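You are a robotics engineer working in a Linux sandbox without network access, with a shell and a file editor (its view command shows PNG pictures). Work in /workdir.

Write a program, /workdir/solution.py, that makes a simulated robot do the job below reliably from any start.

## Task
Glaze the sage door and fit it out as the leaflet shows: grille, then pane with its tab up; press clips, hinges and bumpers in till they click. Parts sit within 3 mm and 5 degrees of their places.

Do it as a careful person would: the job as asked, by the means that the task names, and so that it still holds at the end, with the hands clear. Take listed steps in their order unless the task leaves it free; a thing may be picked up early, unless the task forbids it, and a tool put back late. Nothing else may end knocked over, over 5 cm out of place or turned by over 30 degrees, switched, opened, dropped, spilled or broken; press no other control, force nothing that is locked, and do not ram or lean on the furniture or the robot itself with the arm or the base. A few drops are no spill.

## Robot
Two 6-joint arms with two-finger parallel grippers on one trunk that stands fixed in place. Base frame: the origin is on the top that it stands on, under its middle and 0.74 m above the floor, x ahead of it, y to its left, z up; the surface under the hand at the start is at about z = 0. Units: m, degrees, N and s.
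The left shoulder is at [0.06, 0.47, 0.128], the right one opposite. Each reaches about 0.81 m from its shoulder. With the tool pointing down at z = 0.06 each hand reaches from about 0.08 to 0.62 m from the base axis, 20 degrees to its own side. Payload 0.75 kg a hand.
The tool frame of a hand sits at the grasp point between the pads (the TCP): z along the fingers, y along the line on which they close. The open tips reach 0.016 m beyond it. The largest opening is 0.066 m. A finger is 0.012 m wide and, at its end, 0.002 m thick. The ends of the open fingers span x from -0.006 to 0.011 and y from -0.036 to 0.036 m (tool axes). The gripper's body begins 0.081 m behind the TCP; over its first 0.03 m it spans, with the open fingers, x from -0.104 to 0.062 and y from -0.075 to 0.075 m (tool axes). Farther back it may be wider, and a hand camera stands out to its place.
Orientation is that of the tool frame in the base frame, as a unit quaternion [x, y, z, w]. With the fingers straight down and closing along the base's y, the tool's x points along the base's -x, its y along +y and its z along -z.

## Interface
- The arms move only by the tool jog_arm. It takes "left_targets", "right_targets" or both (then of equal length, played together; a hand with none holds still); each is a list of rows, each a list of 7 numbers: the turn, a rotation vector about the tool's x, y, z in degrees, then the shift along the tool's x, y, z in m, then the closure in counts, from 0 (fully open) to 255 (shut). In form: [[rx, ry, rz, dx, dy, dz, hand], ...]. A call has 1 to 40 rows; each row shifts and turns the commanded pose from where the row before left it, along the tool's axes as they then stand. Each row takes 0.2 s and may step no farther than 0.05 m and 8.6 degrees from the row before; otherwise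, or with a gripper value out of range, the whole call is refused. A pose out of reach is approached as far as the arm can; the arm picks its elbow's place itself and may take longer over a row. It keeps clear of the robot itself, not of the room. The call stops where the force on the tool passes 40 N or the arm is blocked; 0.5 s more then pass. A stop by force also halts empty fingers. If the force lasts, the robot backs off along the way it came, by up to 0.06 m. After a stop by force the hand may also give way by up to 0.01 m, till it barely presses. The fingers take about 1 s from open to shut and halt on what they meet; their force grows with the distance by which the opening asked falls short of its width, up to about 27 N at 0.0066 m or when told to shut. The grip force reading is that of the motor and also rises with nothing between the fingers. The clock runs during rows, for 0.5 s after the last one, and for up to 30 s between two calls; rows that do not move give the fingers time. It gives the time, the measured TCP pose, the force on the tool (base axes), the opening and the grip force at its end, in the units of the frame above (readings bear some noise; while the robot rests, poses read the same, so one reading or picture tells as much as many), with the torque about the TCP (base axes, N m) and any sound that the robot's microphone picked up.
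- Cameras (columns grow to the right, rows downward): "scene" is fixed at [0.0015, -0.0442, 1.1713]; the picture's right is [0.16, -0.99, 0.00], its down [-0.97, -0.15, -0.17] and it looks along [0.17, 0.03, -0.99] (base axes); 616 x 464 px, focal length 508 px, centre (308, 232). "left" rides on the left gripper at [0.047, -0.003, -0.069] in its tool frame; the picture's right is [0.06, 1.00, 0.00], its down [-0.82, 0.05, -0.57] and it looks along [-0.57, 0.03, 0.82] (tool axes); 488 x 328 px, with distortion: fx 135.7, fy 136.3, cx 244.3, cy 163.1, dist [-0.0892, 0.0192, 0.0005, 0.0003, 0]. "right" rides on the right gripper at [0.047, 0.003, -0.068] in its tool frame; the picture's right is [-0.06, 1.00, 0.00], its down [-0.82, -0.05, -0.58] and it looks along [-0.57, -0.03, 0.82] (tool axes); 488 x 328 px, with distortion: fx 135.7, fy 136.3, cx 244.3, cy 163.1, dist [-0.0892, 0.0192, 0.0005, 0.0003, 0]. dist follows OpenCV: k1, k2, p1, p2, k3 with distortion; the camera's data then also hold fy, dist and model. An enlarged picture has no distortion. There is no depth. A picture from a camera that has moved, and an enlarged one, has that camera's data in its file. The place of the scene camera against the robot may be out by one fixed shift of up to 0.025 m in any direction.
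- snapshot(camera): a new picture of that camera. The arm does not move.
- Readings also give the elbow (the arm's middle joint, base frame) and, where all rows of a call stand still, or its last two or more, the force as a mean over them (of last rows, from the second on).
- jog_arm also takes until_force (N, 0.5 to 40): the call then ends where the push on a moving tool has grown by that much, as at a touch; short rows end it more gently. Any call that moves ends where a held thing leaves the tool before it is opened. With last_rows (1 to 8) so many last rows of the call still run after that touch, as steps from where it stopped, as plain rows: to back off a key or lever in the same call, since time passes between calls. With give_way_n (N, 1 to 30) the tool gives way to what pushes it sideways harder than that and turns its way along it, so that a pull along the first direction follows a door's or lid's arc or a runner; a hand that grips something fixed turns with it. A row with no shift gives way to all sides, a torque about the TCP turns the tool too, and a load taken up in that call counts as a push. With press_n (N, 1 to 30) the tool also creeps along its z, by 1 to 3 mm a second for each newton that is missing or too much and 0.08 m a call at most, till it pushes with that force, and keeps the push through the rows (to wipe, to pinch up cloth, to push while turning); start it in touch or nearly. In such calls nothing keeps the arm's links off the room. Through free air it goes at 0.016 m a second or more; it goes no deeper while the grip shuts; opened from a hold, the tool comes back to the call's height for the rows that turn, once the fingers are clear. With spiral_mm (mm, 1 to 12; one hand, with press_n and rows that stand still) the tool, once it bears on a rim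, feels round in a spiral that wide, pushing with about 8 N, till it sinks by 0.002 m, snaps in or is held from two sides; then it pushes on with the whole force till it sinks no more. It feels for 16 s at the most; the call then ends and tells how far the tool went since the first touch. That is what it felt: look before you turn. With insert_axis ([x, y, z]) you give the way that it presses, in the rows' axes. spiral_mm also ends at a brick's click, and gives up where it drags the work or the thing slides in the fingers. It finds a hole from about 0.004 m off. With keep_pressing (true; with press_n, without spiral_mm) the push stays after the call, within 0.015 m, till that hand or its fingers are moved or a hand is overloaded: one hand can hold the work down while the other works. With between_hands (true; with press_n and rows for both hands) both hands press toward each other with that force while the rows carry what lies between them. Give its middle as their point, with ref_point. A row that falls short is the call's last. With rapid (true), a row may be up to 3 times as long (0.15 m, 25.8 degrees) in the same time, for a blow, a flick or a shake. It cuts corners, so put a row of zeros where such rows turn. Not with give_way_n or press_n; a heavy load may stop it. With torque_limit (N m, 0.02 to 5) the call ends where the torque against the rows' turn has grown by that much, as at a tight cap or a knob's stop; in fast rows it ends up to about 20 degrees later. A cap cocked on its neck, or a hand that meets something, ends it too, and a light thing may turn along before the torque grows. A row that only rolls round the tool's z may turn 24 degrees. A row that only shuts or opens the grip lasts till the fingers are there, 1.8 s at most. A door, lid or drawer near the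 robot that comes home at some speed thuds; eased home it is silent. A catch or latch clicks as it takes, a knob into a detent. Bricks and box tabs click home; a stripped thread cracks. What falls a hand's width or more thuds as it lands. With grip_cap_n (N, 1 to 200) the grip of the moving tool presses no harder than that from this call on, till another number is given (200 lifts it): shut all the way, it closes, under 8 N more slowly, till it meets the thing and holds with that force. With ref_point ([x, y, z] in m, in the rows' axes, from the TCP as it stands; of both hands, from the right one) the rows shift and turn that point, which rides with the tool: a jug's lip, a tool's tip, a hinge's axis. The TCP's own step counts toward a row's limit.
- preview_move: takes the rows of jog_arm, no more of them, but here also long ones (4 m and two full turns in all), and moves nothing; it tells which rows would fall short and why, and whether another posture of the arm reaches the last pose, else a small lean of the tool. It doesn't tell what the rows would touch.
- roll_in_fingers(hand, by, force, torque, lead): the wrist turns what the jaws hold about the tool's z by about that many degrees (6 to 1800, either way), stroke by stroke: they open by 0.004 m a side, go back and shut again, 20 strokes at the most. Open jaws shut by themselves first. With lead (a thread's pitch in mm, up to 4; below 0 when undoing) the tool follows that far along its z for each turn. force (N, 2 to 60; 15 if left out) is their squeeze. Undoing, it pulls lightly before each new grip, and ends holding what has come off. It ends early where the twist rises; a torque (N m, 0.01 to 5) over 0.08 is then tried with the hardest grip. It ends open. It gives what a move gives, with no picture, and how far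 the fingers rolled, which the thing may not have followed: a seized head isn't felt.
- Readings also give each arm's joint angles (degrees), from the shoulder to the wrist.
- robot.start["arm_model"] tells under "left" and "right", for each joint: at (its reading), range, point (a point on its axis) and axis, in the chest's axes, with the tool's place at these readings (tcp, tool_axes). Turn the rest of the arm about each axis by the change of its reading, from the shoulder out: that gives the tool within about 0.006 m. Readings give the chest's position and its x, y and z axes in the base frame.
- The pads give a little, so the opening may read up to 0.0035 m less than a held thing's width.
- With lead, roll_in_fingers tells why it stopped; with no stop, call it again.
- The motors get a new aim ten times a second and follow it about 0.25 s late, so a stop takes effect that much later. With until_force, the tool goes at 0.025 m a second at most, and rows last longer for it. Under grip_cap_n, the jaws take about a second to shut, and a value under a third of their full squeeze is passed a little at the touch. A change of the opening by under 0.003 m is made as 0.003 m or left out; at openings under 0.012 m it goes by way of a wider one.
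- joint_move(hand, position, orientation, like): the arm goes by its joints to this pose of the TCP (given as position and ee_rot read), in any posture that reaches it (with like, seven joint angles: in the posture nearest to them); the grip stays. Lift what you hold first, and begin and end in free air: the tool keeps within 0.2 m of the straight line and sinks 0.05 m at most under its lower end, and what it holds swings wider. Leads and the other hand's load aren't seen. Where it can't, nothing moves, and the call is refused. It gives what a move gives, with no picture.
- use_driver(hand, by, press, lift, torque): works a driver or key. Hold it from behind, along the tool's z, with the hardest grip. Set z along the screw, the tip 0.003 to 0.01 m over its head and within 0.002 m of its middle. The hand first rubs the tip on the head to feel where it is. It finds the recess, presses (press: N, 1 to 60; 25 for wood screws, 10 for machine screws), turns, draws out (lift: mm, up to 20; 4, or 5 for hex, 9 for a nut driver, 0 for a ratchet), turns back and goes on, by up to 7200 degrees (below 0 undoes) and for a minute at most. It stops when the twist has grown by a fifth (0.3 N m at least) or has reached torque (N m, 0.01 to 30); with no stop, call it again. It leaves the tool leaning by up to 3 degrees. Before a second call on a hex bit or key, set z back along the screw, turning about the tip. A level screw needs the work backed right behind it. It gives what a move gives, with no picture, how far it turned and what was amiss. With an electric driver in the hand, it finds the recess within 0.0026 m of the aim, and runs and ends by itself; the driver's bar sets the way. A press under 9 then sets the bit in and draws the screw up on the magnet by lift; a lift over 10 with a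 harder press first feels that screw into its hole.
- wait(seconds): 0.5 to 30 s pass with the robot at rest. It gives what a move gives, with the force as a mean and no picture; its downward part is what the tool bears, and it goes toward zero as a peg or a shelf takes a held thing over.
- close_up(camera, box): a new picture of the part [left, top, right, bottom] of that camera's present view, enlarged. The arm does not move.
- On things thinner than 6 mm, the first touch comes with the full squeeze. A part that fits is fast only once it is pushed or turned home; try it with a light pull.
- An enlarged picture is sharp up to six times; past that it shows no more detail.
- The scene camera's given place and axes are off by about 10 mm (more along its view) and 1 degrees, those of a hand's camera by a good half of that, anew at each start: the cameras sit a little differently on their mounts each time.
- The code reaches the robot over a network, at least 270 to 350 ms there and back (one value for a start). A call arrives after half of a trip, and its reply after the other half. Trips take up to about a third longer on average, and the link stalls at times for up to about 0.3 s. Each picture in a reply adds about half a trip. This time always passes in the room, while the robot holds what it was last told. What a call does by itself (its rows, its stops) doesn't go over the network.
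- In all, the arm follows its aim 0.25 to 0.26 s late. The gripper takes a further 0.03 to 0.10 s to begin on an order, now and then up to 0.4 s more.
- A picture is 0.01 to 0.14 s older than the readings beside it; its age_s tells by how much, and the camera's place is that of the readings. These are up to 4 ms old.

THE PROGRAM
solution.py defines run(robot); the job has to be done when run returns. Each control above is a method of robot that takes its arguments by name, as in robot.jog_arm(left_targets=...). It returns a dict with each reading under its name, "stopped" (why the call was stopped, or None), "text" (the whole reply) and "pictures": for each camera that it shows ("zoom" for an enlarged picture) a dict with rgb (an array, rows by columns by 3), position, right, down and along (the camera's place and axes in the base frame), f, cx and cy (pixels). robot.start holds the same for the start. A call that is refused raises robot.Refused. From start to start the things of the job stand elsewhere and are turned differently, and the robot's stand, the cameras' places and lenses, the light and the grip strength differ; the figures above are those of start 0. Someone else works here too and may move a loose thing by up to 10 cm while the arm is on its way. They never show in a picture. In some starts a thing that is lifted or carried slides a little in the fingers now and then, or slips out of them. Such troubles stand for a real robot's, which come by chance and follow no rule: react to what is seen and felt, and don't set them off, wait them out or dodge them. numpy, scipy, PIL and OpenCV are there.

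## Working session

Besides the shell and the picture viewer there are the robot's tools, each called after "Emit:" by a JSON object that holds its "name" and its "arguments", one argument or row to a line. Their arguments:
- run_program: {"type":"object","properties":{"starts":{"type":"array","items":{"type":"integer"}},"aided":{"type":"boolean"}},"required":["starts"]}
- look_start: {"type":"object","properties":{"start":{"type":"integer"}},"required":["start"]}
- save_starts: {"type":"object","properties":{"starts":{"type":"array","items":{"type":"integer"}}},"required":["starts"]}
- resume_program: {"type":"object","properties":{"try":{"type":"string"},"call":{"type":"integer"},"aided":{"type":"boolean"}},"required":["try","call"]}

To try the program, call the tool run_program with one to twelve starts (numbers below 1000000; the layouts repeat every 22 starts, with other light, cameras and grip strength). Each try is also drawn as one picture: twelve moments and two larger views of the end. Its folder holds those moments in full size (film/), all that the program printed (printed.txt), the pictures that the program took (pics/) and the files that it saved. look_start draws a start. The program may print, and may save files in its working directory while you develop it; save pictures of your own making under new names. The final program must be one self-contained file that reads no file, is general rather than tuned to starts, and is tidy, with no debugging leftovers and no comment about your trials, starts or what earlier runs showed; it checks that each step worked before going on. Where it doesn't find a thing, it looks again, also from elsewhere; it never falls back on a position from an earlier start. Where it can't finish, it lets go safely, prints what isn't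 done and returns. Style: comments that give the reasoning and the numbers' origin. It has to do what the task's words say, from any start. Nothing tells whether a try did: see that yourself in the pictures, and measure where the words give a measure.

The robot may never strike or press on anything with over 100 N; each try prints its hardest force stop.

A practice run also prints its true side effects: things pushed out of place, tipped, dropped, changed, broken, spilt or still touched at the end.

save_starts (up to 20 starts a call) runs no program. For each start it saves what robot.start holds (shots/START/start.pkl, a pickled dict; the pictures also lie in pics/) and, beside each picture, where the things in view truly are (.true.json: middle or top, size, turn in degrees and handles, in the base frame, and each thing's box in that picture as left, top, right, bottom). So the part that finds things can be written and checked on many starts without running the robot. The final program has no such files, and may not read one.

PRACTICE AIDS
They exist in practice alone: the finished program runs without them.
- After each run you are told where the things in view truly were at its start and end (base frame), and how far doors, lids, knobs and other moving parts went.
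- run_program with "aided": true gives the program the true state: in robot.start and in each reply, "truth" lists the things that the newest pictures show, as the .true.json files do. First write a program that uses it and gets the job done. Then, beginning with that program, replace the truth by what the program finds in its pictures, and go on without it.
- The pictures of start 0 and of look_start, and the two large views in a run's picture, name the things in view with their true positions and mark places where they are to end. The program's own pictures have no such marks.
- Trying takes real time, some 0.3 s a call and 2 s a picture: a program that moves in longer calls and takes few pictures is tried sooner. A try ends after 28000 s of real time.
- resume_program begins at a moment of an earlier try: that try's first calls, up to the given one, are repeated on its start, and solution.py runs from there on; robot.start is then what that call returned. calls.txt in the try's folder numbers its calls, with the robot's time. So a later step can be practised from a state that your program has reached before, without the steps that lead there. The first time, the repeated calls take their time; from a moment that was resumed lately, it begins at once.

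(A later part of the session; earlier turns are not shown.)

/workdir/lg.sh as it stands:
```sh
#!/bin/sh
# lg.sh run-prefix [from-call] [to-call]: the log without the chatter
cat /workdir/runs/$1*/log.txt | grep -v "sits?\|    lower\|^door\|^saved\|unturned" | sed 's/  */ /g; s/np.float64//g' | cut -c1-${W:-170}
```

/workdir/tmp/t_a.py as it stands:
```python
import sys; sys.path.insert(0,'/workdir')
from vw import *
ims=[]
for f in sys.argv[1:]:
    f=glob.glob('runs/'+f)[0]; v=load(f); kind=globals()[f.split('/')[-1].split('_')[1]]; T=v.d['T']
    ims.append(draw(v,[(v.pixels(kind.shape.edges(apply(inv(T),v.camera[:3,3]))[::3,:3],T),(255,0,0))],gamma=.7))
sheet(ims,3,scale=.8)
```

```bash
cd /workdir; W=170 ./lg.sh 043_start182 | sed -n '30,200p' | grep -v "^scan.*\[\]$" | awk '/examine bumper/{n++; if(n>10) next} /examined bumper/{m++; if(m>6) next} {print}' | head -70
```

```text
 examine clip 101 0.887 0.810 [ 143.5 -340.7 8.9 -0. 2.3 -119.2]
 examine clip 103 0.848 0.936 [ 143.2 -340.4 8.3 1.4 1.2 -49.3]
 examined clip [((0.89), (0.82)), ((0.85), (0.87))] [ 143.4 -340.5 8.5 1.3 1.6 -90. ]
 examine bumper 105 0.643 0.807 [ 31.1 -218.9 7.9 -28.3 91.6 121.9]
 examine bumper 107 0.598 0.765 [ 30.6 -218.9 6.1 -138. 91.2 121.9]
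 examined bumper [((0.64), (0.59)), ((0.6), (0.62))] [ 30.8 -218.9 6.5 -55.1 91.6 122.1]
scan 133 [ 0.29 -0.09 0.02] [('bumper', (0.42), 356, -102, 57), ('bumper', (0.36), 277, -116, 56), ('bumper', (0.47), 357, -117, 15)]
 examine bumper 135 0.353 0.500 [ 357.4 -115.6 14.2 -88.5 94.2 113.4]
 examine bumper 137 0.304 0.382 [ 348.7 -113.2 8.2 21. 57.6 14.1]
 examined bumper [((0.35), (0.6)), ((0.3), (0.08))] [ 357.1 -115.5 17.3 -114.6 93.3 113.7]
LEG bumper right 137 costs 5.414 1.381 [ 357.1 -115.5 17.2 113.7 92. 113.7] tilts [47, 47] w 0.013 to [ 241.1 -102.4 56.6 -0.3 92. -0.3] False
 approach 140 0.530 0.593 [1.36 0.49 2.39 0.83 2.97 0.33]
 approach 142 0.476 0.508 [ 0.5 -0.01 0.8 -0.28 -1.22 0.85]
 round it 148 [ 0.76 0.19 -1.06 -0.22 0.66 0.59] [-1.2 -1.7 0.1]
 gripped 149 0.000 [ 0.72 0.16 -1.26 -0.28 0.67 0.45]
TROUBLE 149 the fingers closed to 0 mm on the bumper
 examine bumper 153 0.734 0.692 [ 359.9 -119.8 17.1 78.5 55.3 77.4]
 examine bumper 155 0.540 0.540 [ 360.5 -118.7 19.6 74.3 53.9 77.8]
 examined bumper [((0.73), (0.54)), ((0.54), (0.78))] [ 360. -119.5 17.4 68.8 51.9 77.6]
 examine bumper 157 0.616 0.612 [ 360.3 -119.1 18.6 80. 55.6 80.1]
 examine bumper 159 0.598 0.755 [ 360.1 -119.3 17.2 81.7 52.8 78. ]
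 examined bumper [((0.62), (0.63)), ((0.6), (0.62))] [ 360.2 -119.2 17.7 80.7 54. 79. ]
 examine bumper 161 0.587 0.653 [ 360.4 -119.3 17.7 84.7 54.6 82.4]
 examine bumper 163 0.655 0.765 [ 360.5 -119.2 17.7 73.1 51.9 76.7]
 examined bumper [((0.59), (0.61)), ((0.66), (0.58))] [ 360.3 -119.3 17.2 73.5 51.2 77.3]
 examined bumper [((0.65), (0.68)), ((0.69), (0.64))] [ 360.3 -119.4 18.7 78.1 54.7 80.4]
scan 233 [ 0.28 -0.06 0.01] [('bumper', (0.33), 385, -119, 55), ('bumper', (0.38), 359, -116, 12), ('bumper', (0.38), 404, -120, 13)]
scan 267 [ 0.29 -0.09 0.02] [('bumper', (0.33), 279, -112, 56), ('bumper', (0.35), 360, -102, 57)]
scan 273 [ 0.39 -0.09 0.02] [('bumper', (0.42), 362, -98, 56), ('bumper', (0.33), 318, -226, 15), ('bumper', (0.33), 403, -118, 11), ('bumper', (0.36), 363, -122, 14)]
Traceback (most recent call last):
 File "solution.py", line 2319, in run
 job.work()
 ~~~~~~~~^^
 File "solution.py", line 2174, in work
 self.persist("clearing the opening", self.clear_opening,
 ~~~~~~~~~~~~^^^^^^^^^^^^^^^^^^^^^^^^^^^^^^^^^^^^^^^^^^^^
 File "solution.py", line 2299, in _persist3
 try: return _persist(s, what, step, *a, until=until)
 ~~~~~~~~^^^^^^^^^^^^^^^^^^^^^^^^^^^^^^^^
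 File "solution.py", line 1223, in persist
 raise DeadEnd(f"{what} fails again and again")
<run_path>.DeadEnd: clearing the opening fails again and again
```

```bash
cd /workdir; python3 tmp/t_a.py '043_start182/v135*' '043_start182/v137*' '043_start182/v140*' '043_start182/v142*' '043_start182/v153*' '043_start182/v155*' 2>&1 | tail -3; for r in $(ls -d runs/0[34]*_start* | awk -F start '$2%22==6'); do echo $r; grep -m1 -B3 -A7 "LEG bumper" $r/log.txt 2>/dev/null | grep -v lower | sed 's/  */ /g; s/np.float64//g' | cut -c1-150; done
```

```text
runs/031_start50
 examine bumper 140 0.669 [ 355.9 -115.3 16.2 -121.4 91.8 114. ]
 examined bumper [((0.5), (0.67)), ((0.67), (0.49))] [ 356.9 -115.6 17.4 -141.1 91.8 113.7]
saved state140.pkl
LEG bumper right 140 costs 4.473 3.467 [ 356.9 -115.6 17.4 -66.3 92. 113.7] tilts [30, 30] w 0 to [ 241.1 -102. 56.6 179.6 92. -0.4] False
 approach 142 0.478 [-0.61 -0.39 0.07 -0.04 -0.12 0.02]
 approach 144 0.581 [-0.05 -0.22 -0.02 -0.13 -0.32 -0.03]
 round it 147 [ 0.47 -0.56 -0.58 -0.22 -0.14 0.12] [ 3.5 4. -0.2]
 gripped 148 13.500 [ 0.59 -0.62 -0.75 -0.15 -0.22 0.15]
runs/032_start72
 examine bumper 137 0.527 0.754 [ 357.5 -116.2 15.4 -59.1 91.1 113.1]
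 examine bumper 139 0.637 0.911 [ 356.3 -115.9 16.1 -74.5 91.8 113.6]
 examined bumper [((0.53), (0.65)), ((0.64), (0.51))] [ 357. -116. 16.8 -3.2 91.6 113.4]
LEG bumper right 139 costs 4.228 3.433 [ 357. -116. 16.8 -66.6 92. 113.4] tilts [30, 30] w 0 to [ 240.9 -102.2 56.6 179.7 92. -0.3] False
 approach 141 0.459 0.701 [-0.44 -0.59 -0.24 0.01 0.31 1.73]
 approach 143 0.540 0.721 [ 0.24 -0.15 0.53 -0.39 -1.75 0.88]
 round it 147 [ 0.1 -0.48 -1.34 -0.02 -0.2 0.13] [1.7 3.2 0.6]
 gripped 148 13.200 [-0.25 0.02 -1.56 0.12 -0.14 -0.08]
runs/035_start116
 examine bumper 109 0.614 0.798 [ 30.4 -219. 5.2 -119.5 92.2 122.5]
 examine bumper 111 0.613 0.812 [ 29.7 -218.5 5.1 -142. 90.9 122. ]
 examined bumper [((0.61), (0.62)), ((0.61), (0.6))] [ 30.2 -218.8 5.4 -133.7 91.6 122.4]
LEG bumper right 111 costs 3.651 3.641 [ 357.3 -115.5 18.1 -66.4 92. 113.6] tilts [20, 20] w 0 to [ 241.2 -102.1 56.6 179.7 92. -0.3] False
 approach 113 0.442 0.618 [-0.27 -0.18 -0.15 -0.26 -0.83 1.78]
 approach 115 0.575 0.788 [-0.75 0.22 0.06 0.33 -0.07 0.71]
 round it 120 [ 0.85 -0.02 -2.74 0.19 -0.42 0.03] [-0.5 0.2 -0.5]
runs/039_start138
 examine bumper 109 0.638 0.812 [ 31. -218.8 7. 9.6 91.8 122.1]
 examine bumper 111 0.619 0.795 [ 30.1 -218.5 5.3 -132.1 90.9 122.1]
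 examined bumper [((0.64), (0.61)), ((0.62), (0.62))] [ 30.7 -218.7 6.1 4.5 91.6 122.2]
LEG bumper right 111 costs 3.689 3.689 [ 357.3 -115.4 18.4 -66. 92. 114. ] tilts [20, 20] w 0 to [ 241.1 -102.3 56.6 179.7 92. -0.3] False
 approach 113 0.477 0.706 [ 0.57 -0.23 -0.18 0.34 -1.32 0.33]
 approach 115 0.553 0.768 [-1.18 0.05 0.08 0.17 0.59 -0.02]
 round it 120 [ 0.58 0.51 0. -0.03 -0.27 -0.01] [ 0.4 1.2 -1.3]
 gripped 121 13.200 [ 0.68 0.44 -0.18 -0.03 -0.27 -0. ]
runs/041_start160
 examine bumper 109 0.643 0.798 [ 30.6 -219. 6.7 -52.8 92. 122.2]
 examine bumper 111 0.620 0.807 [ 30.1 -219. 6.1 -136.6 91.1 122. ]
 examined bumper [((0.64), (0.61)), ((0.62), (0.65))] [ 30.4 -219.1 6.4 -132.2 91.6 122.3]
LEG bumper right 111 costs 3.637 3.637 [ 357.3 -115.5 18.6 -66.4 92. 113.6] tilts [20, 20] w 0 to [ 240.8 -102.2 56.6 179.6 92. -0.4] False
 approach 113 0.460 0.667 [-0.77 -0.01 0.08 -0.03 -0.38 1.79]
 approach 115 0.577 0.800 [-0.06 0.05 -0.21 -0.16 0.19 0.05]
 round it 120 [-0.7 0.5 -0.76 0.25 -0.32 0.24] [-1.5 -1.8 -1. ]
 gripped 121 12.900 [-0.62 0.62 -1.03 0.25 -0.32 0.24]
DROPPED 125 [0.2852, -0.0946, 0.0952] None
runs/043_start182
 examine bumper 135 0.353 0.500 [ 357.4 -115.6 14.2 -88.5 94.2 113.4]
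 examine bumper 137 0.304 0.382 [ 348.7 -113.2 8.2 21. 57.6 14.1]
 examined bumper [((0.35), (0.6)), ((0.3), (0.08))] [ 357.1 -115.5 17.3 -114.6 93.3 113.7]
LEG bumper right 137 costs 5.414 1.381 [ 357.1 -115.5 17.2 113.7 92. 113.7] tilts [47, 47] w 0.013 to [ 241.1 -102.4 56.6 -0.3 92. -0.3] False
 approach 140 0.530 0.593 [1.36 0.49 2.39 0.83 2.97 0.33]
 approach 142 0.476 0.508 [ 0.5 -0.01 0.8 -0.28 -1.22 0.85]
 round it 148 [ 0.76 0.19 -1.06 -0.22 0.66 0.59] [-1.2 -1.7 0.1]
 gripped 149 0.000 [ 0.72 0.16 -1.26 -0.28 0.67 0.45]
```

View /workdir/tmp/a.png

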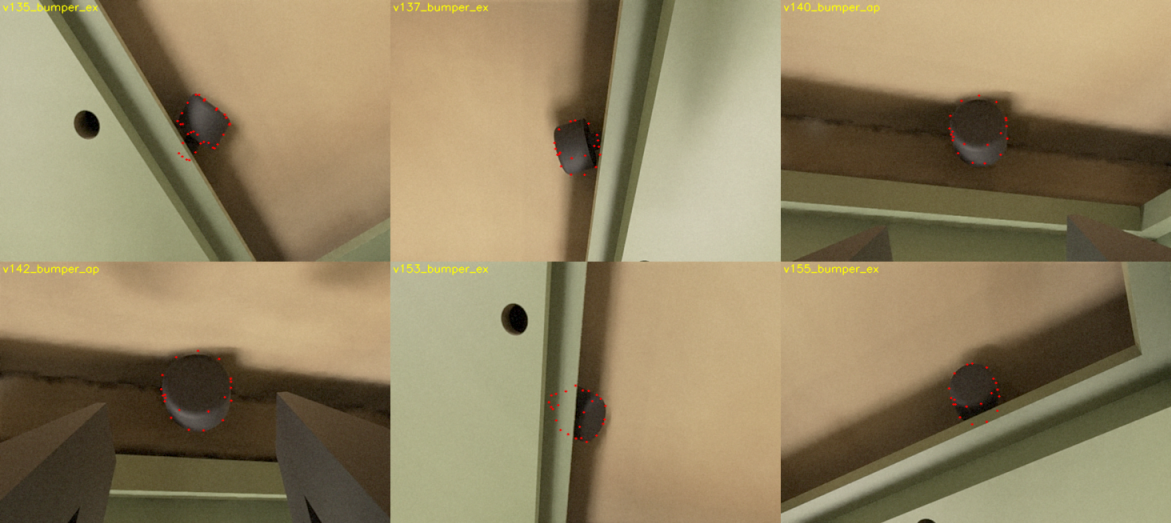

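```bash
cd /workdir; W=190 ./lg.sh 043_start182 | sed -n '9,48p' | grep "scan\|bumper" | cut -c1-190; echo; W=190 ./lg.sh 041_start160 | sed -n '9,40p' | grep "scan\|bumper" | cut -c1-190;  W=150 ./lg.sh 043_start182 | tail -60 | head -45 | grep -v "^scan.*\[\]$" | cut -c1-130 | tail -22
```

```text
scan 69 [ 0.3 -0.25 0.01] [('clip', (0.79), 303, -240, 16), ('hinge', (0.86), 476, -349, 13), ('hinge', (0.32), 211, -172, 19)]
scan 79 [ 0.28 -0.24 0.01] [('hinge', (0.34), 208, -169, 15)]
scan 81 [ 0.46 -0.24 0.01] []
scan 83 [ 0.28 -0.42 0.01] [('clip', (0.7), 226, -481, 8), ('clip', (0.67), 354, -458, 12), ('hinge', (0.31), 201, -256, 10)]
scan 93 [ 0.28 -0.06 0.01] [('bumper', (0.36), 341, -110, 57), ('bumper', (0.45), 357, -113, 12), ('bumper', (0.33), 406, -117, 12)]
scan 95 [ 0.1 -0.24 0.01] [('clip', (0.73), 144, -341, 8), ('clip', (0.37), 112, -135, 14), ('clip', (0.35), 71, -152, 11), ('clip', (0.34), 201, -193, 13), ('clip', (0.33), 14, -310, 13), (
 examine bumper 105 0.643 0.807 [ 31.1 -218.9 7.9 -28.3 91.6 121.9]
 examine bumper 107 0.598 0.765 [ 30.6 -218.9 6.1 -138. 91.2 121.9]
 examined bumper [((0.64), (0.59)), ((0.6), (0.62))] [ 30.8 -218.9 6.5 -55.1 91.6 122.1]
scan 109 [ 0.46 -0.42 0.01] []
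scan 111 [ 0.46 -0.06 0.01] []
scan 113 [ 0.1 -0.42 0.01] []
scan 115 [ 0.1 -0.06 0.01] []
scan 117 [ 0.28 -0.6 0.01] []
scan 120 [0.28 0.12 0.01] []
scan 123 [ 0.46 -0.6 0.01] []
scan 125 [ 0.1 -0.6 0.01] []
scan 128 [0.46 0.12 0.01] []
scan 130 [0.1 0.12 0.01] []
scan 133 [ 0.29 -0.09 0.02] [('bumper', (0.42), 356, -102, 57), ('bumper', (0.36), 277, -116, 56), ('bumper', (0.47), 357, -117, 15)]
 examine bumper 135 0.353 0.500 [ 357.4 -115.6 14.2 -88.5 94.2 113.4]
 examine bumper 137 0.304 0.382 [ 348.7 -113.2 8.2 21. 57.6 14.1]

scan 69 [ 0.3 -0.25 0.01] [('clip', (0.79), 303, -240, 16), ('clip', (0.3), 427, -373, 12), ('hinge', (0.88), 475, -350, 13), ('hinge', (0.34), 210, -170, 19)]
scan 79 [ 0.28 -0.24 0.01] [('hinge', (0.37), 210, -172, 20), ('hinge', (0.34), 207, -195, 12)]
scan 81 [ 0.46 -0.24 0.01] [('hinge', (0.43), 322, -188, 18), ('hinge', (0.46), 573, -260, 15)]
scan 83 [ 0.28 -0.42 0.01] [('clip', (0.73), 226, -481, 8), ('clip', (0.7), 354, -459, 11)]
scan 93 [ 0.28 -0.06 0.01] [('bumper', (0.33), 340, -110, 56), ('hinge', (0.35), 206, -39, 20), ('bumper', (0.48), 357, -112, 13), ('bumper', (0.31), 403, -119, 12)]
 examine bumper 95 0.682 0.927 [ 357.3 -115.5 18.7 -128.6 91.9 113.3]
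 examine bumper 97 0.364 0.408 [ 351.4 -113. 14.6 20.2 56.7 12.2]
 examined bumper [((0.68), (0.61)), ((0.36), (0.39))] [ 357.3 -115.5 18.6 -134.9 91.8 113.6]
scan 99 [ 0.1 -0.24 0.01] [('clip', (0.71), 143, -341, 10), ('clip', (0.4), 113, -135, 12), ('clip', (0.3), 113, -206, 12), ('clip', (0.37), 73, -152, 14), ('clip', (0.32), 108, -190, 11), (
 examine bumper 109 0.643 0.798 [ 30.6 -219. 6.7 -52.8 92. 122.2]
 examine bumper 111 0.620 0.807 [ 30.1 -219. 6.1 -136.6 91.1 122. ]
 examined bumper [((0.64), (0.61)), ((0.62), (0.65))] [ 30.4 -219.1 6.4 -132.2 91.6 122.3]
LEG bumper right 111 costs 3.637 3.637 [ 357.3 -115.5 18.6 -66.4 92. 113.6] tilts [20, 20] w 0 to [ 240.8 -102.2 56.6 179.6 92. -0.4] False
 examine bumper 283 0.454 0.440 [ 412.1 -116.7 13.4 -175.8 55.9 178.1]
 examine bumper 285 -0.019 0.236 [ 413.6 -118. 14.2 174.7 176.6 55. ]
 examined bumper [((0.45), (0.09)), ((-0.02), (-0.16))] [ 411.9 -116.5 13.5 -178.6 53.6 178.3]
 examine bumper 287 0.424 0.543 [ 361. -115.3 18.7 2. 0.5 114.9]
 examine bumper 289 0.478 0.407 [ 357.4 -115.9 15.8 165.3 177.1 79.6]
 examined bumper [((0.42), (0.4)), ((0.48), (0.21))] [ 361.7 -115.1 12.5 2.7 0.4 145.8]
 examine bumper 291 0.504 0.569 [ 360.2 -119.3 17.8 77.1 54.4 82.8]
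 examine bumper 293 0.619 0.694 [ 360.2 -119.8 16.6 81.8 56.6 78.8]
 examined bumper [((0.5), (0.62)), ((0.62), (0.49))] [ 360.3 -119.2 17.9 77.9 53. 80.4]
 examine bumper 295 0.673 0.771 [ 360.3 -119.2 18.2 92.5 52.4 78.5]
 examine bumper 297 0.627 0.760 [ 360.3 -119.3 16.8 82.5 52.4 76.4]
 examined bumper [((0.67), (0.62)), ((0.63), (0.69))] [ 360.4 -119.3 17.1 82.1 52.1 77.6]
 examine bumper 299 0.668 0.714 [ 360.3 -119.3 17.9 84.8 53.6 79. ]
 examine bumper 301 0.610 0.694 [ 360. -119.9 16.4 83. 54.9 76.7]
 examined bumper [((0.67), (0.61)), ((0.61), (0.66))] [ 360.2 -119.5 17.6 83.9 54.4 78. ]
 examine bumper 303 0.584 0.673 [ 360.2 -119.8 15.9 88.1 51.5 75.8]
 examine bumper 305 0.604 0.700 [ 360.2 -119.4 17.2 73.4 53.4 78.3]
 examined bumper [((0.58), (0.61)), ((0.6), (0.57))] [ 360.2 -119.4 16.9 90.4 51.6 76. ]
 examine bumper 307 0.636 0.694 [ 360.4 -119.4 16.9 88.8 52.6 79.2]
 examine bumper 309 0.649 0.700 [ 360.4 -119.3 18. 78.2 54.6 79. ]
 examined bumper [((0.64), (0.65)), ((0.65), (0.62))] [ 360.3 -119.4 17. 89.4 53. 78.4]
Traceback (most recent call last):
```

```bash
cd /workdir && ls && ls src && wc -l src/* && cat tmp/t_fing2.py && grep -n "def fit_fingers" -A70 src/f_calibration.py
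```

```text
build.py
data
dev.py
exp1.py
exp2.py
exp3.py
exp4.py
exp5.py
exp6.py
exp7.py
exp_bend.py
exp_cal.py
exph.py
expr.py
lg.sh
lib.py
mk.sh
mont.py
pics
runs
shots
show.py
solution.py
src
start0
stress.py
stress2.py
stress3.py
tmp
vw.py
a_geometry.py
b_fit.py
c_door.py
ca_shapes.py
cb_find.py
d_room.py
e_arm.py
f_calibration.py
g_cell.py
h_parts.py
i_stock.py
j_plan.py
k_hands.py
l_job.py
   134 src/a_geometry.py
   149 src/b_fit.py
   106 src/c_door.py
   104 src/ca_shapes.py
   178 src/cb_find.py
    67 src/d_room.py
   367 src/e_arm.py
    76 src/f_calibration.py
   153 src/g_cell.py
   138 src/h_parts.py
   174 src/i_stock.py
   156 src/j_plan.py
   257 src/k_hands.py
   146 src/l_job.py
  2205 total
from t_fing import *
import clean_v1 as old
for d in sorted(glob.glob('/workdir/runs/04[0-3]*_start*')):
    js=views(d.split('/')[-1]); out=[]
    for k,(j,w) in enumerate(zip(js,[.034,.012,.0657]*2)):
        side='left' if k<3 else 'right'
        if (j['position'][1]>0)!=(side=='left'): continue
        r=[]
        for F in (old.fit_fingers,fit_fingers):
            v=View(j,MOUNTS[side].copy()); v.arm=A(side); v.width=w; f=F(v); r.append(f)
        if r[1].share<.75 or r[0].share<.75 or norm(r[0].T[:3,3]-r[1].T[:3,3])>.001: out.append((k,round(r[0].share,2),round(r[1].share,2),round(1e3*norm(r[0].T[:3,3]-r[1].T[:3,3]),1)))
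    if out: print(d[-12:],out)
9:def fit_fingers(view):
10-    """The tool's pose in a view, from the outline of the two black fingertips."""
11-    edges = []
12-    for side in (-1, 1):
13-        corners = finger_outline(view.width, side)[::side]
14-        edges += [line(a, b, 0.0008 if norm(a - b) < 0.02 else 0.002) for a, b in zip(corners, corners[1:])]
15-    edges = np.vstack(edges)
16-    edges = edges[edges[:, 2] > -0.004]
17-    tool = view.camera @ inv(view.arm.mount())
18-    view.hidden[:] = 0
19-    # The camera may sit 16 mm off across its view and twice that along it, five times the usual.
20-    # So first try a grid of shifts for the best contrast across the outline.
21-    along = view.pixels(edges[:, :3] + 1e-4 * edges[:, 3:], tool) - view.pixels(edges[:, :3], tool)
22-    inward = 7 * along[:, ::-1] * [1, -1] / np.linalg.norm(along, axis=1, keepdims=True)
23-    shifts = np.mgrid[-8:9, -8:9, -16:17].reshape(3, -1).T * 0.002 @ view.arm.mount()[:3, :3].T
24-    uv = view.pixels(edges[:, :3] + shifts[:, None], tool)
25-    dark = darkness(view)
26-    contrast = np.clip(view.sample(dark, uv + inward) - view.sample(dark, uv - inward), -40, 40) * view.shows(uv)
27-    start = tool @ shift(shifts[contrast.sum(1).argmax()])
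28-    return fit_edges([view], lambda eye: edges, start, spread(15, 1), (10, 6, 4, 2, 1.5), darkness, 3, tool)
29-
30-
31-class Calibration:
32-    """Finds both arms' errors and the door's place by least squares over all sightings of the
33-    door and of the fingers. Near the door that leaves about 0.3 mm and 0.1 degrees."""
34-
35-    def __init__(self, arms, door):
36-        self.arms, self.door = arms, door
37-        self.sightings = []
38-
39-    def add(self, view, fit, fingers=False):
40-        # The model is not exact, which limits how much one sighting may count.
41-        floor = spread(0.05, 0.1) if fingers else spread(0.3, 0.08)
42-        covariance = np.linalg.inv(fit.information + np.diag(1 / spread(100, 30) ** 2)) * 4 + np.diag(floor ** 2)
43-        self.sightings.append((view.arm, view.q, view.implied, inv(view.camera) @ fit.T,
44-                               np.linalg.inv(covariance), fingers))
45-        for _ in range(3):
46-            self.improve()
47-
48-    def improve(self):
49-        size = len(ERRORS)
50-        errors = np.concatenate([arm.errors for arm in self.arms])
51-        information = np.diag(np.r_[np.tile(1 / ERRORS ** 2, 2), 1, 1, 1])
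52-        pull = np.r_[-errors / np.tile(ERRORS, 2) ** 2, 0, 0, 0]
53-        for arm, q, implied, seen, weight, fingers in self.sightings:
54-            deviation, effects = arm.deviation(q)
55-            tool = deviation @ arm.unbiased(implied)
56-            camera = tool @ arm.mount()
57-            thing = camera @ seen
58-            mount = np.zeros((6, 6))
59-            mount[:3, :3] = mount[3:, 3:] = tool[:3, :3]
60-            mount[:3, 3:] = np.cross(camera[:3, 3], tool[:3, :3].T).T
61-            effects = np.c_[effects * (not fingers), mount]
62-            effects[:3] += np.cross(effects[3:].T, thing[:3, 3]).T
63-            J = np.zeros((6, 2 * size + 3))
64-            first = self.arms.index(arm) * size
65-            J[:, first:first + size] = effects
66-            if not fingers:
67-                J[:, -3:] = -np.eye(6)[:, [0, 1, 5]]
68-            J = np.kron(np.eye(2), thing[:3, :3].T) @ J
69-            miss = step_between(thing, tool if fingers else self.door)
70-            weight = weight / (1 + miss @ weight @ miss / 25)       # a wrong sighting counts little
71-            information += J.T @ weight @ J
72-            pull += J.T @ weight @ miss
73-        change = np.linalg.solve(information, pull)
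74-        for k, arm in enumerate(self.arms):
75-            arm.errors = arm.errors + change[k * size:(k + 1) * size]
76-        self.door = shift(change[-3], change[-2], 0) @ self.door @ pose(rot(Z * change[-1]))
```

```bash
cd /workdir && cat src/a_geometry.py src/b_fit.py && cat tmp/t_fing.py && head -8 src/f_calibration.py
```

```text
"""Glazes the sage door and fits it out in the leaflet's order: grille, pane, clips, hinges, bumpers.

The holes leave under 1 mm of play, while the arms' readings are millimetres and degrees off.
So the work goes by the hand cameras, in which the known edges of door and parts are fitted:

1. Each arm looks at its own fingertips and at the door, which gives a model of its errors.
2. All parts are found and examined from two sides. A fitting that lies inside the frame is
   lifted out before the grille can shut it in.
3. Each part is taken to its seat, by way of the door's face if it has to be turned over or to
   change hands. It is looked at before the grip, in the grip and once it is let go.
4. A fitting counts as fast only when its click has been heard.

After any trouble the part is put back or searched for, and the step is planned afresh.
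"""

import contextlib
import functools
import itertools

import cv2
import numpy as np

X, Y, Z = np.eye(3)
DOWN = np.diag([-1.0, 1.0, -1.0])      # tool axes with the fingers straight down


class Trouble(Exception):
    """A step did not work; the text says what was seen or felt."""


class OutOfReach(Trouble):
    """A move was not begun, as the arm has no safe way to make it."""


class DeadEnd(Exception):
    """Trying again would not help."""


# ---------------------------------------------------------------- geometry
# Poses are 4 x 4 matrices. Lengths are in m; angles are in radians unless named degrees.

def rot(vector):
    return cv2.Rodrigues(np.asarray(vector, float))[0]


def rotvec(R):
    half = np.array([R[2, 1] - R[1, 2], R[0, 2] - R[2, 0], R[1, 0] - R[0, 1]]) / 2
    if np.trace(R) > 2.999:             # OpenCV rounds tiny turns to nothing
        return half
    return cv2.Rodrigues(np.ascontiguousarray(R))[0].ravel()


def pose(R=np.eye(3), p=(0, 0, 0)):
    T = np.eye(4)
    T[:3, :3], T[:3, 3] = R, p
    return T


def shift(*p):
    return pose(p=np.ravel(p))


def up(height):
    return shift(0, 0, height)


def turn(axis, degrees):
    return pose(rot(np.asarray(axis) * np.radians(degrees)))


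def inv(T):
    return pose(T[:3, :3].T, -T[:3, :3].T @ T[:3, 3])


def apply(T, points):
    return np.asarray(points) @ T[:3, :3].T + T[:3, 3]


def stepped(T, x):
    """T shifted by x[:3] and turned by x[3:], both in its own axes."""
    return T @ pose(rot(x[3:]), x[:3])


def step_between(A, B):
    """The x for which stepped(A, x) is B."""
    D = inv(A) @ B
    return np.r_[D[:3, 3], rotvec(D[:3, :3])]


def blend(A, B, share):
    return stepped(A, step_between(A, B) * share)


def norm(v):
    return float(np.linalg.norm(v))


def unit(v):
    return np.asarray(v, float) / max(norm(v), 1e-12)


def cross(a, b):
    return np.array([a[1] * b[2] - a[2] * b[1], a[2] * b[0] - a[0] * b[2], a[0] * b[1] - a[1] * b[0]])


def angle_about(axis, a, b):
    """The turn about axis that takes a toward b."""
    return np.arctan2(axis @ cross(a, b), a @ b - (a @ axis) * (b @ axis))


def degrees_between(a, b):
    return float(np.degrees(np.arccos(np.clip(unit(a) @ unit(b), -1, 1))))


def heading(v):
    return float(np.degrees(np.arctan2(v[1], v[0])))


def wrapped(a):
    return (a + np.pi) % (2 * np.pi) - np.pi


def spread(mm, degrees):
    """Standard deviations of a pose (3 shifts, 3 turns), from mm and degrees."""
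    return np.r_[np.broadcast_to(mm, 3) / 1000.0, np.radians(np.broadcast_to(degrees, 3))]


def ramp(value, low, high):
    return np.clip((value - low) / (high - low), 0, 1)


def quaternion_matrix(q):
    q = unit(q) * (1 if q[3] >= 0 else -1)
    return rot(unit(q[:3]) * 2 * np.arctan2(norm(q[:3]), q[3]))


# ---------------------------------------------------------------- pictures and edge fitting

class View:
    """An enlarged, hence undistorted, picture with the pose of its camera."""

    def __init__(self, picture, camera, gains=1.0):
        self.raw = picture["rgb"]
        rgb = (self.raw * gains).astype(np.float32)
        # A burnt-out channel may be as bright as any, whatever its gain: that keeps a white clip white.
        rgb += (rgb.max(2, keepdims=True) - rgb) * ramp(self.raw.astype(np.float32), 245, 253)
        self.rgb = cv2.GaussianBlur(rgb, (0, 0), 0.6)
        self.f = picture["f"]
        self.centre = np.array([picture["cx"], picture["cy"]]) - 0.5
        self.camera = camera
        self.hidden = np.zeros(self.rgb.shape[:2], np.uint8)    # 1 where the fingers or a load block the view
        self.bars = self.glass = self.hidden > 0                # where the grille or bare glass is the background

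    def pixels(self, points, T=np.eye(4)):
        """Where points of a thing at pose T show in the picture."""
        q = apply(inv(self.camera) @ T, points)
        return q[..., :2] / np.maximum(q[..., 2:], 1e-3) * self.f + self.centre

    def sample(self, image, uv):
        uv = np.clip(uv, -9e3, 9e3).astype(np.float32)
        return cv2.remap(image, uv[..., 0], uv[..., 1], cv2.INTER_LINEAR, borderMode=cv2.BORDER_REPLICATE)

    def shows(self, uv, margin=2):
        rows, columns = self.hidden.shape
        inside = (uv > margin).all(-1) & (uv < [columns - 1 - margin, rows - 1 - margin]).all(-1)
        at = np.where(inside[..., None], uv, 0).round().astype(int)
        return inside & (self.hidden[at[..., 1], at[..., 0]] == 0)

    def outline(self, points, T=np.eye(4), grow=0):
        """A mask of the convex outline of those points that lie before the camera."""
        mask = np.zeros_like(self.hidden)
        points = points[apply(inv(self.camera) @ T, points)[:, 2] > 0.012]
        if len(points) < 3:
            return mask
        uv = self.pixels(points, T)
        hull = cv2.convexHull((uv / np.maximum(1, abs(uv).max(1, keepdims=True) / 9e3)).round().astype(np.int32))
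        cv2.fillConvexPoly(mask, hull, 1)
        if grow:
            cv2.polylines(mask, [hull], True, 1, 2 * grow)
        return mask

    def top_view(self, image, centre, half, cell):
        """The level plane through centre, laid flat with rows along x; and where that is seen."""
        x, y = (np.arange(-h, h + cell / 2, cell) for h in half)
        grid = np.stack(np.meshgrid(x, y, [0.0], indexing="ij"), -1)[:, :, 0] + centre
        uv = self.pixels(grid)
        return self.sample(image, uv), self.shows(uv), grid


def line(a, b, gap=0.003):
    """Points along an edge, each with the edge's direction: rows of 6 numbers."""
    a, b = np.array(a, float), np.array(b, float)
    count = max(2, round(norm(b - a) / gap))
    share = (np.arange(count)[:, None] + 0.5) / count
    return np.hstack([a + share * (b - a), np.tile(unit(b - a), (count, 1))])


def ring(centre, radius, count):
    a = (np.arange(count) + 0.5) * 2 * np.pi / count
    return np.c_[centre + radius * np.c_[np.cos(a), np.sin(a), 0 * a], -np.sin(a), np.cos(a), 0 * a]


def sides(hx, hy, z, centre=(0, 0), gap=0.004):
    """The four edges of a level rectangle, anticlockwise from the one that faces +x."""
    corners = [(centre[0] + a * hx, centre[1] + b * hy, z) for a, b in ((1, -1), (1, 1), (-1, 1), (-1, -1))]
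    return [line(corners[k], corners[(k + 1) % 4], gap) for k in range(4)]


class Fit:
    """A fitted pose, its information matrix, and the share and count of edge points that agree."""

    def __init__(self, T, information=np.zeros((6, 6)), share=0.0, count=0):
        self.T, self.information, self.share, self.count = T, information, share, count


def edges_near(view, image, edges, T, reach, least):
    """Looks across each edge of a model for brightness steps within reach pixels.

    A colour image gives steps of any kind; a one-channel image only rises toward the inside of
    an anticlockwise outline. Returns the points, their pixels and normals, and each step's
    offset and strength."""
    uv = view.pixels(edges[:, :3], T)
    along = view.pixels(edges[:, :3] + 1e-4 * edges[:, 3:], T) - uv
    normal = along[:, ::-1] * [1, -1] / (np.linalg.norm(along, axis=1, keepdims=True) + 1e-12)
    seen = view.shows(uv)
    points, uv, normal = edges[seen, :3], uv[seen], normal[seen]
    if len(points) < 4:
        return None
    offsets = np.arange(-reach - 1, reach + 1.01, 0.5)
    path = uv[:, None] + offsets[:, None] * normal[:, None]
    profile = view.sample(image, path)
    slope = profile[:, 2:] - profile[:, :-2]
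    if image.ndim == 3:
        slope = np.linalg.norm(slope, axis=2)
    a, b, c = slope[:, :-2], slope[:, 1:-1], slope[:, 2:]
    peak = (b > a) & (b >= c) & (b > least) & view.shows(path[:, 2:-2], 1)
    where = offsets[2:-2] + peak * 0.25 * (a - c) / np.minimum(a - 2 * b + c, -1e-6)
    return points, uv, normal, where, np.where(peak, np.minimum(b, 8 * least), 0)


def fit_edges(views, model, T, prior, reaches, feature=None, least=4.0, expected=None):
    """Moves pose T till the edges of model(eye) lie on steps in the views.

    prior holds the standard deviations about the expected pose. The search narrows through
    reaches (pixels); stray steps get little weight (Cauchy), and as neighbouring points share
    their errors, four count as one."""
    expected = T if expected is None else expected
    stiffness = np.diag(1 / prior ** 2)
    images = [feature(view) if feature else view.rgb for view in views]
    for reach in reaches:
        found = [(view, edges_near(view, image, model(apply(inv(T), view.camera[:3, 3])), T, reach, least))
                 for view, image in zip(views, images)]
        found = [(view, *steps) for view, steps in found if steps]
        if not found:
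            return Fit(T)
        for _ in range(3):
            information, pull, agree = np.zeros((6, 6)), np.zeros(6), []
            for view, points, uv, normal, where, strength in found:
                relative = inv(view.camera) @ T
                q = apply(relative, points)
                off = where - ((view.pixels(points, T) - uv) * normal).sum(1)[:, None]
                merit = strength * np.exp(-0.5 * (off / (0.6 * reach)) ** 2)
                hit = merit.max(1) > 0
                off = off[np.arange(len(off)), merit.argmax(1)] * hit
                per_metre = np.c_[normal, -(normal * q[:, :2]).sum(1) / q[:, 2]] * view.f / q[:, 2:]
                per_metre = per_metre @ relative[:3, :3]
                J = np.c_[per_metre, np.cross(points, per_metre)]
                weight = hit / (1 + (off / max(0.3, reach / 4)) ** 2) / max(0.3, reach / 3) ** 2 / 4
                information += J.T @ (J * weight[:, None])
                pull += J.T @ (weight * off)
                agree.append(hit & (abs(off) < max(0.8, reach / 2)))
            T = stepped(T, np.linalg.solve(information + stiffness, pull - stiffness @ step_between(expected, T)))
    agree = np.concatenate(agree)
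    return Fit(T, information, float(agree.mean()), int(agree.sum()))


def best_near(fit_from, T):
    """The fit that starts from pose T, unless it is poor and one from 2 mm aside is clearly better."""
    first = fit_from(T)
    if first.share > 0.8:
        return first
    others = [fit_from(T @ turn(Z, a) @ shift(0.002, 0, 0) @ turn(Z, -a)) for a in range(0, 360, 45)]
    return max(first, *others, key=lambda fit: fit.share + 0.1 * (fit is first))
from off import *
import json,inspect,time
import lib
class A:
    side='left'
    def __init__(s,side): s.m=MOUNTS[side]
    def mount(s): return s.m
def views(run,side='left'):
    out=[]
    for p in sorted(glob.glob('/workdir/runs/%s/pics/*zoom.png'%run))[:9]:
        j=json.load(open(p[:-3]+'json')); j['rgb']=np.array(Image.open(p))[...,:3]
        out.append(j)
    return out
if __name__=='__main__':
  js=views('043_start185'); ims=[]
  for j,w in zip(js,[.034,.0121,.0655]*3):
    print({k:j[k] for k in j if k in('f','cx','cy')},end=' ')
    v=View(j,MOUNTS['left'].copy()); v.arm=A('left'); v.width=w; v.name=''
    t=time.time(); f=fit_fingers(v); print(round(f.share,2),f.count,(step_between(np.eye(4),f.T)*[1e3,1e3,1e3,57,57,57]).round(1),round(time.time()-t,2))
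    ims.append(draw(v,[(v.pixels(finger_outline(w,s),f.T),(255,0,0)) for s in (-1,1)],label=' '))
  sheet(ims,3,scale=.8)


# ---------------------------------------------------------------- calibration

def darkness(view):
    return -60 * np.log(view.rgb.max(2) + 15)
```

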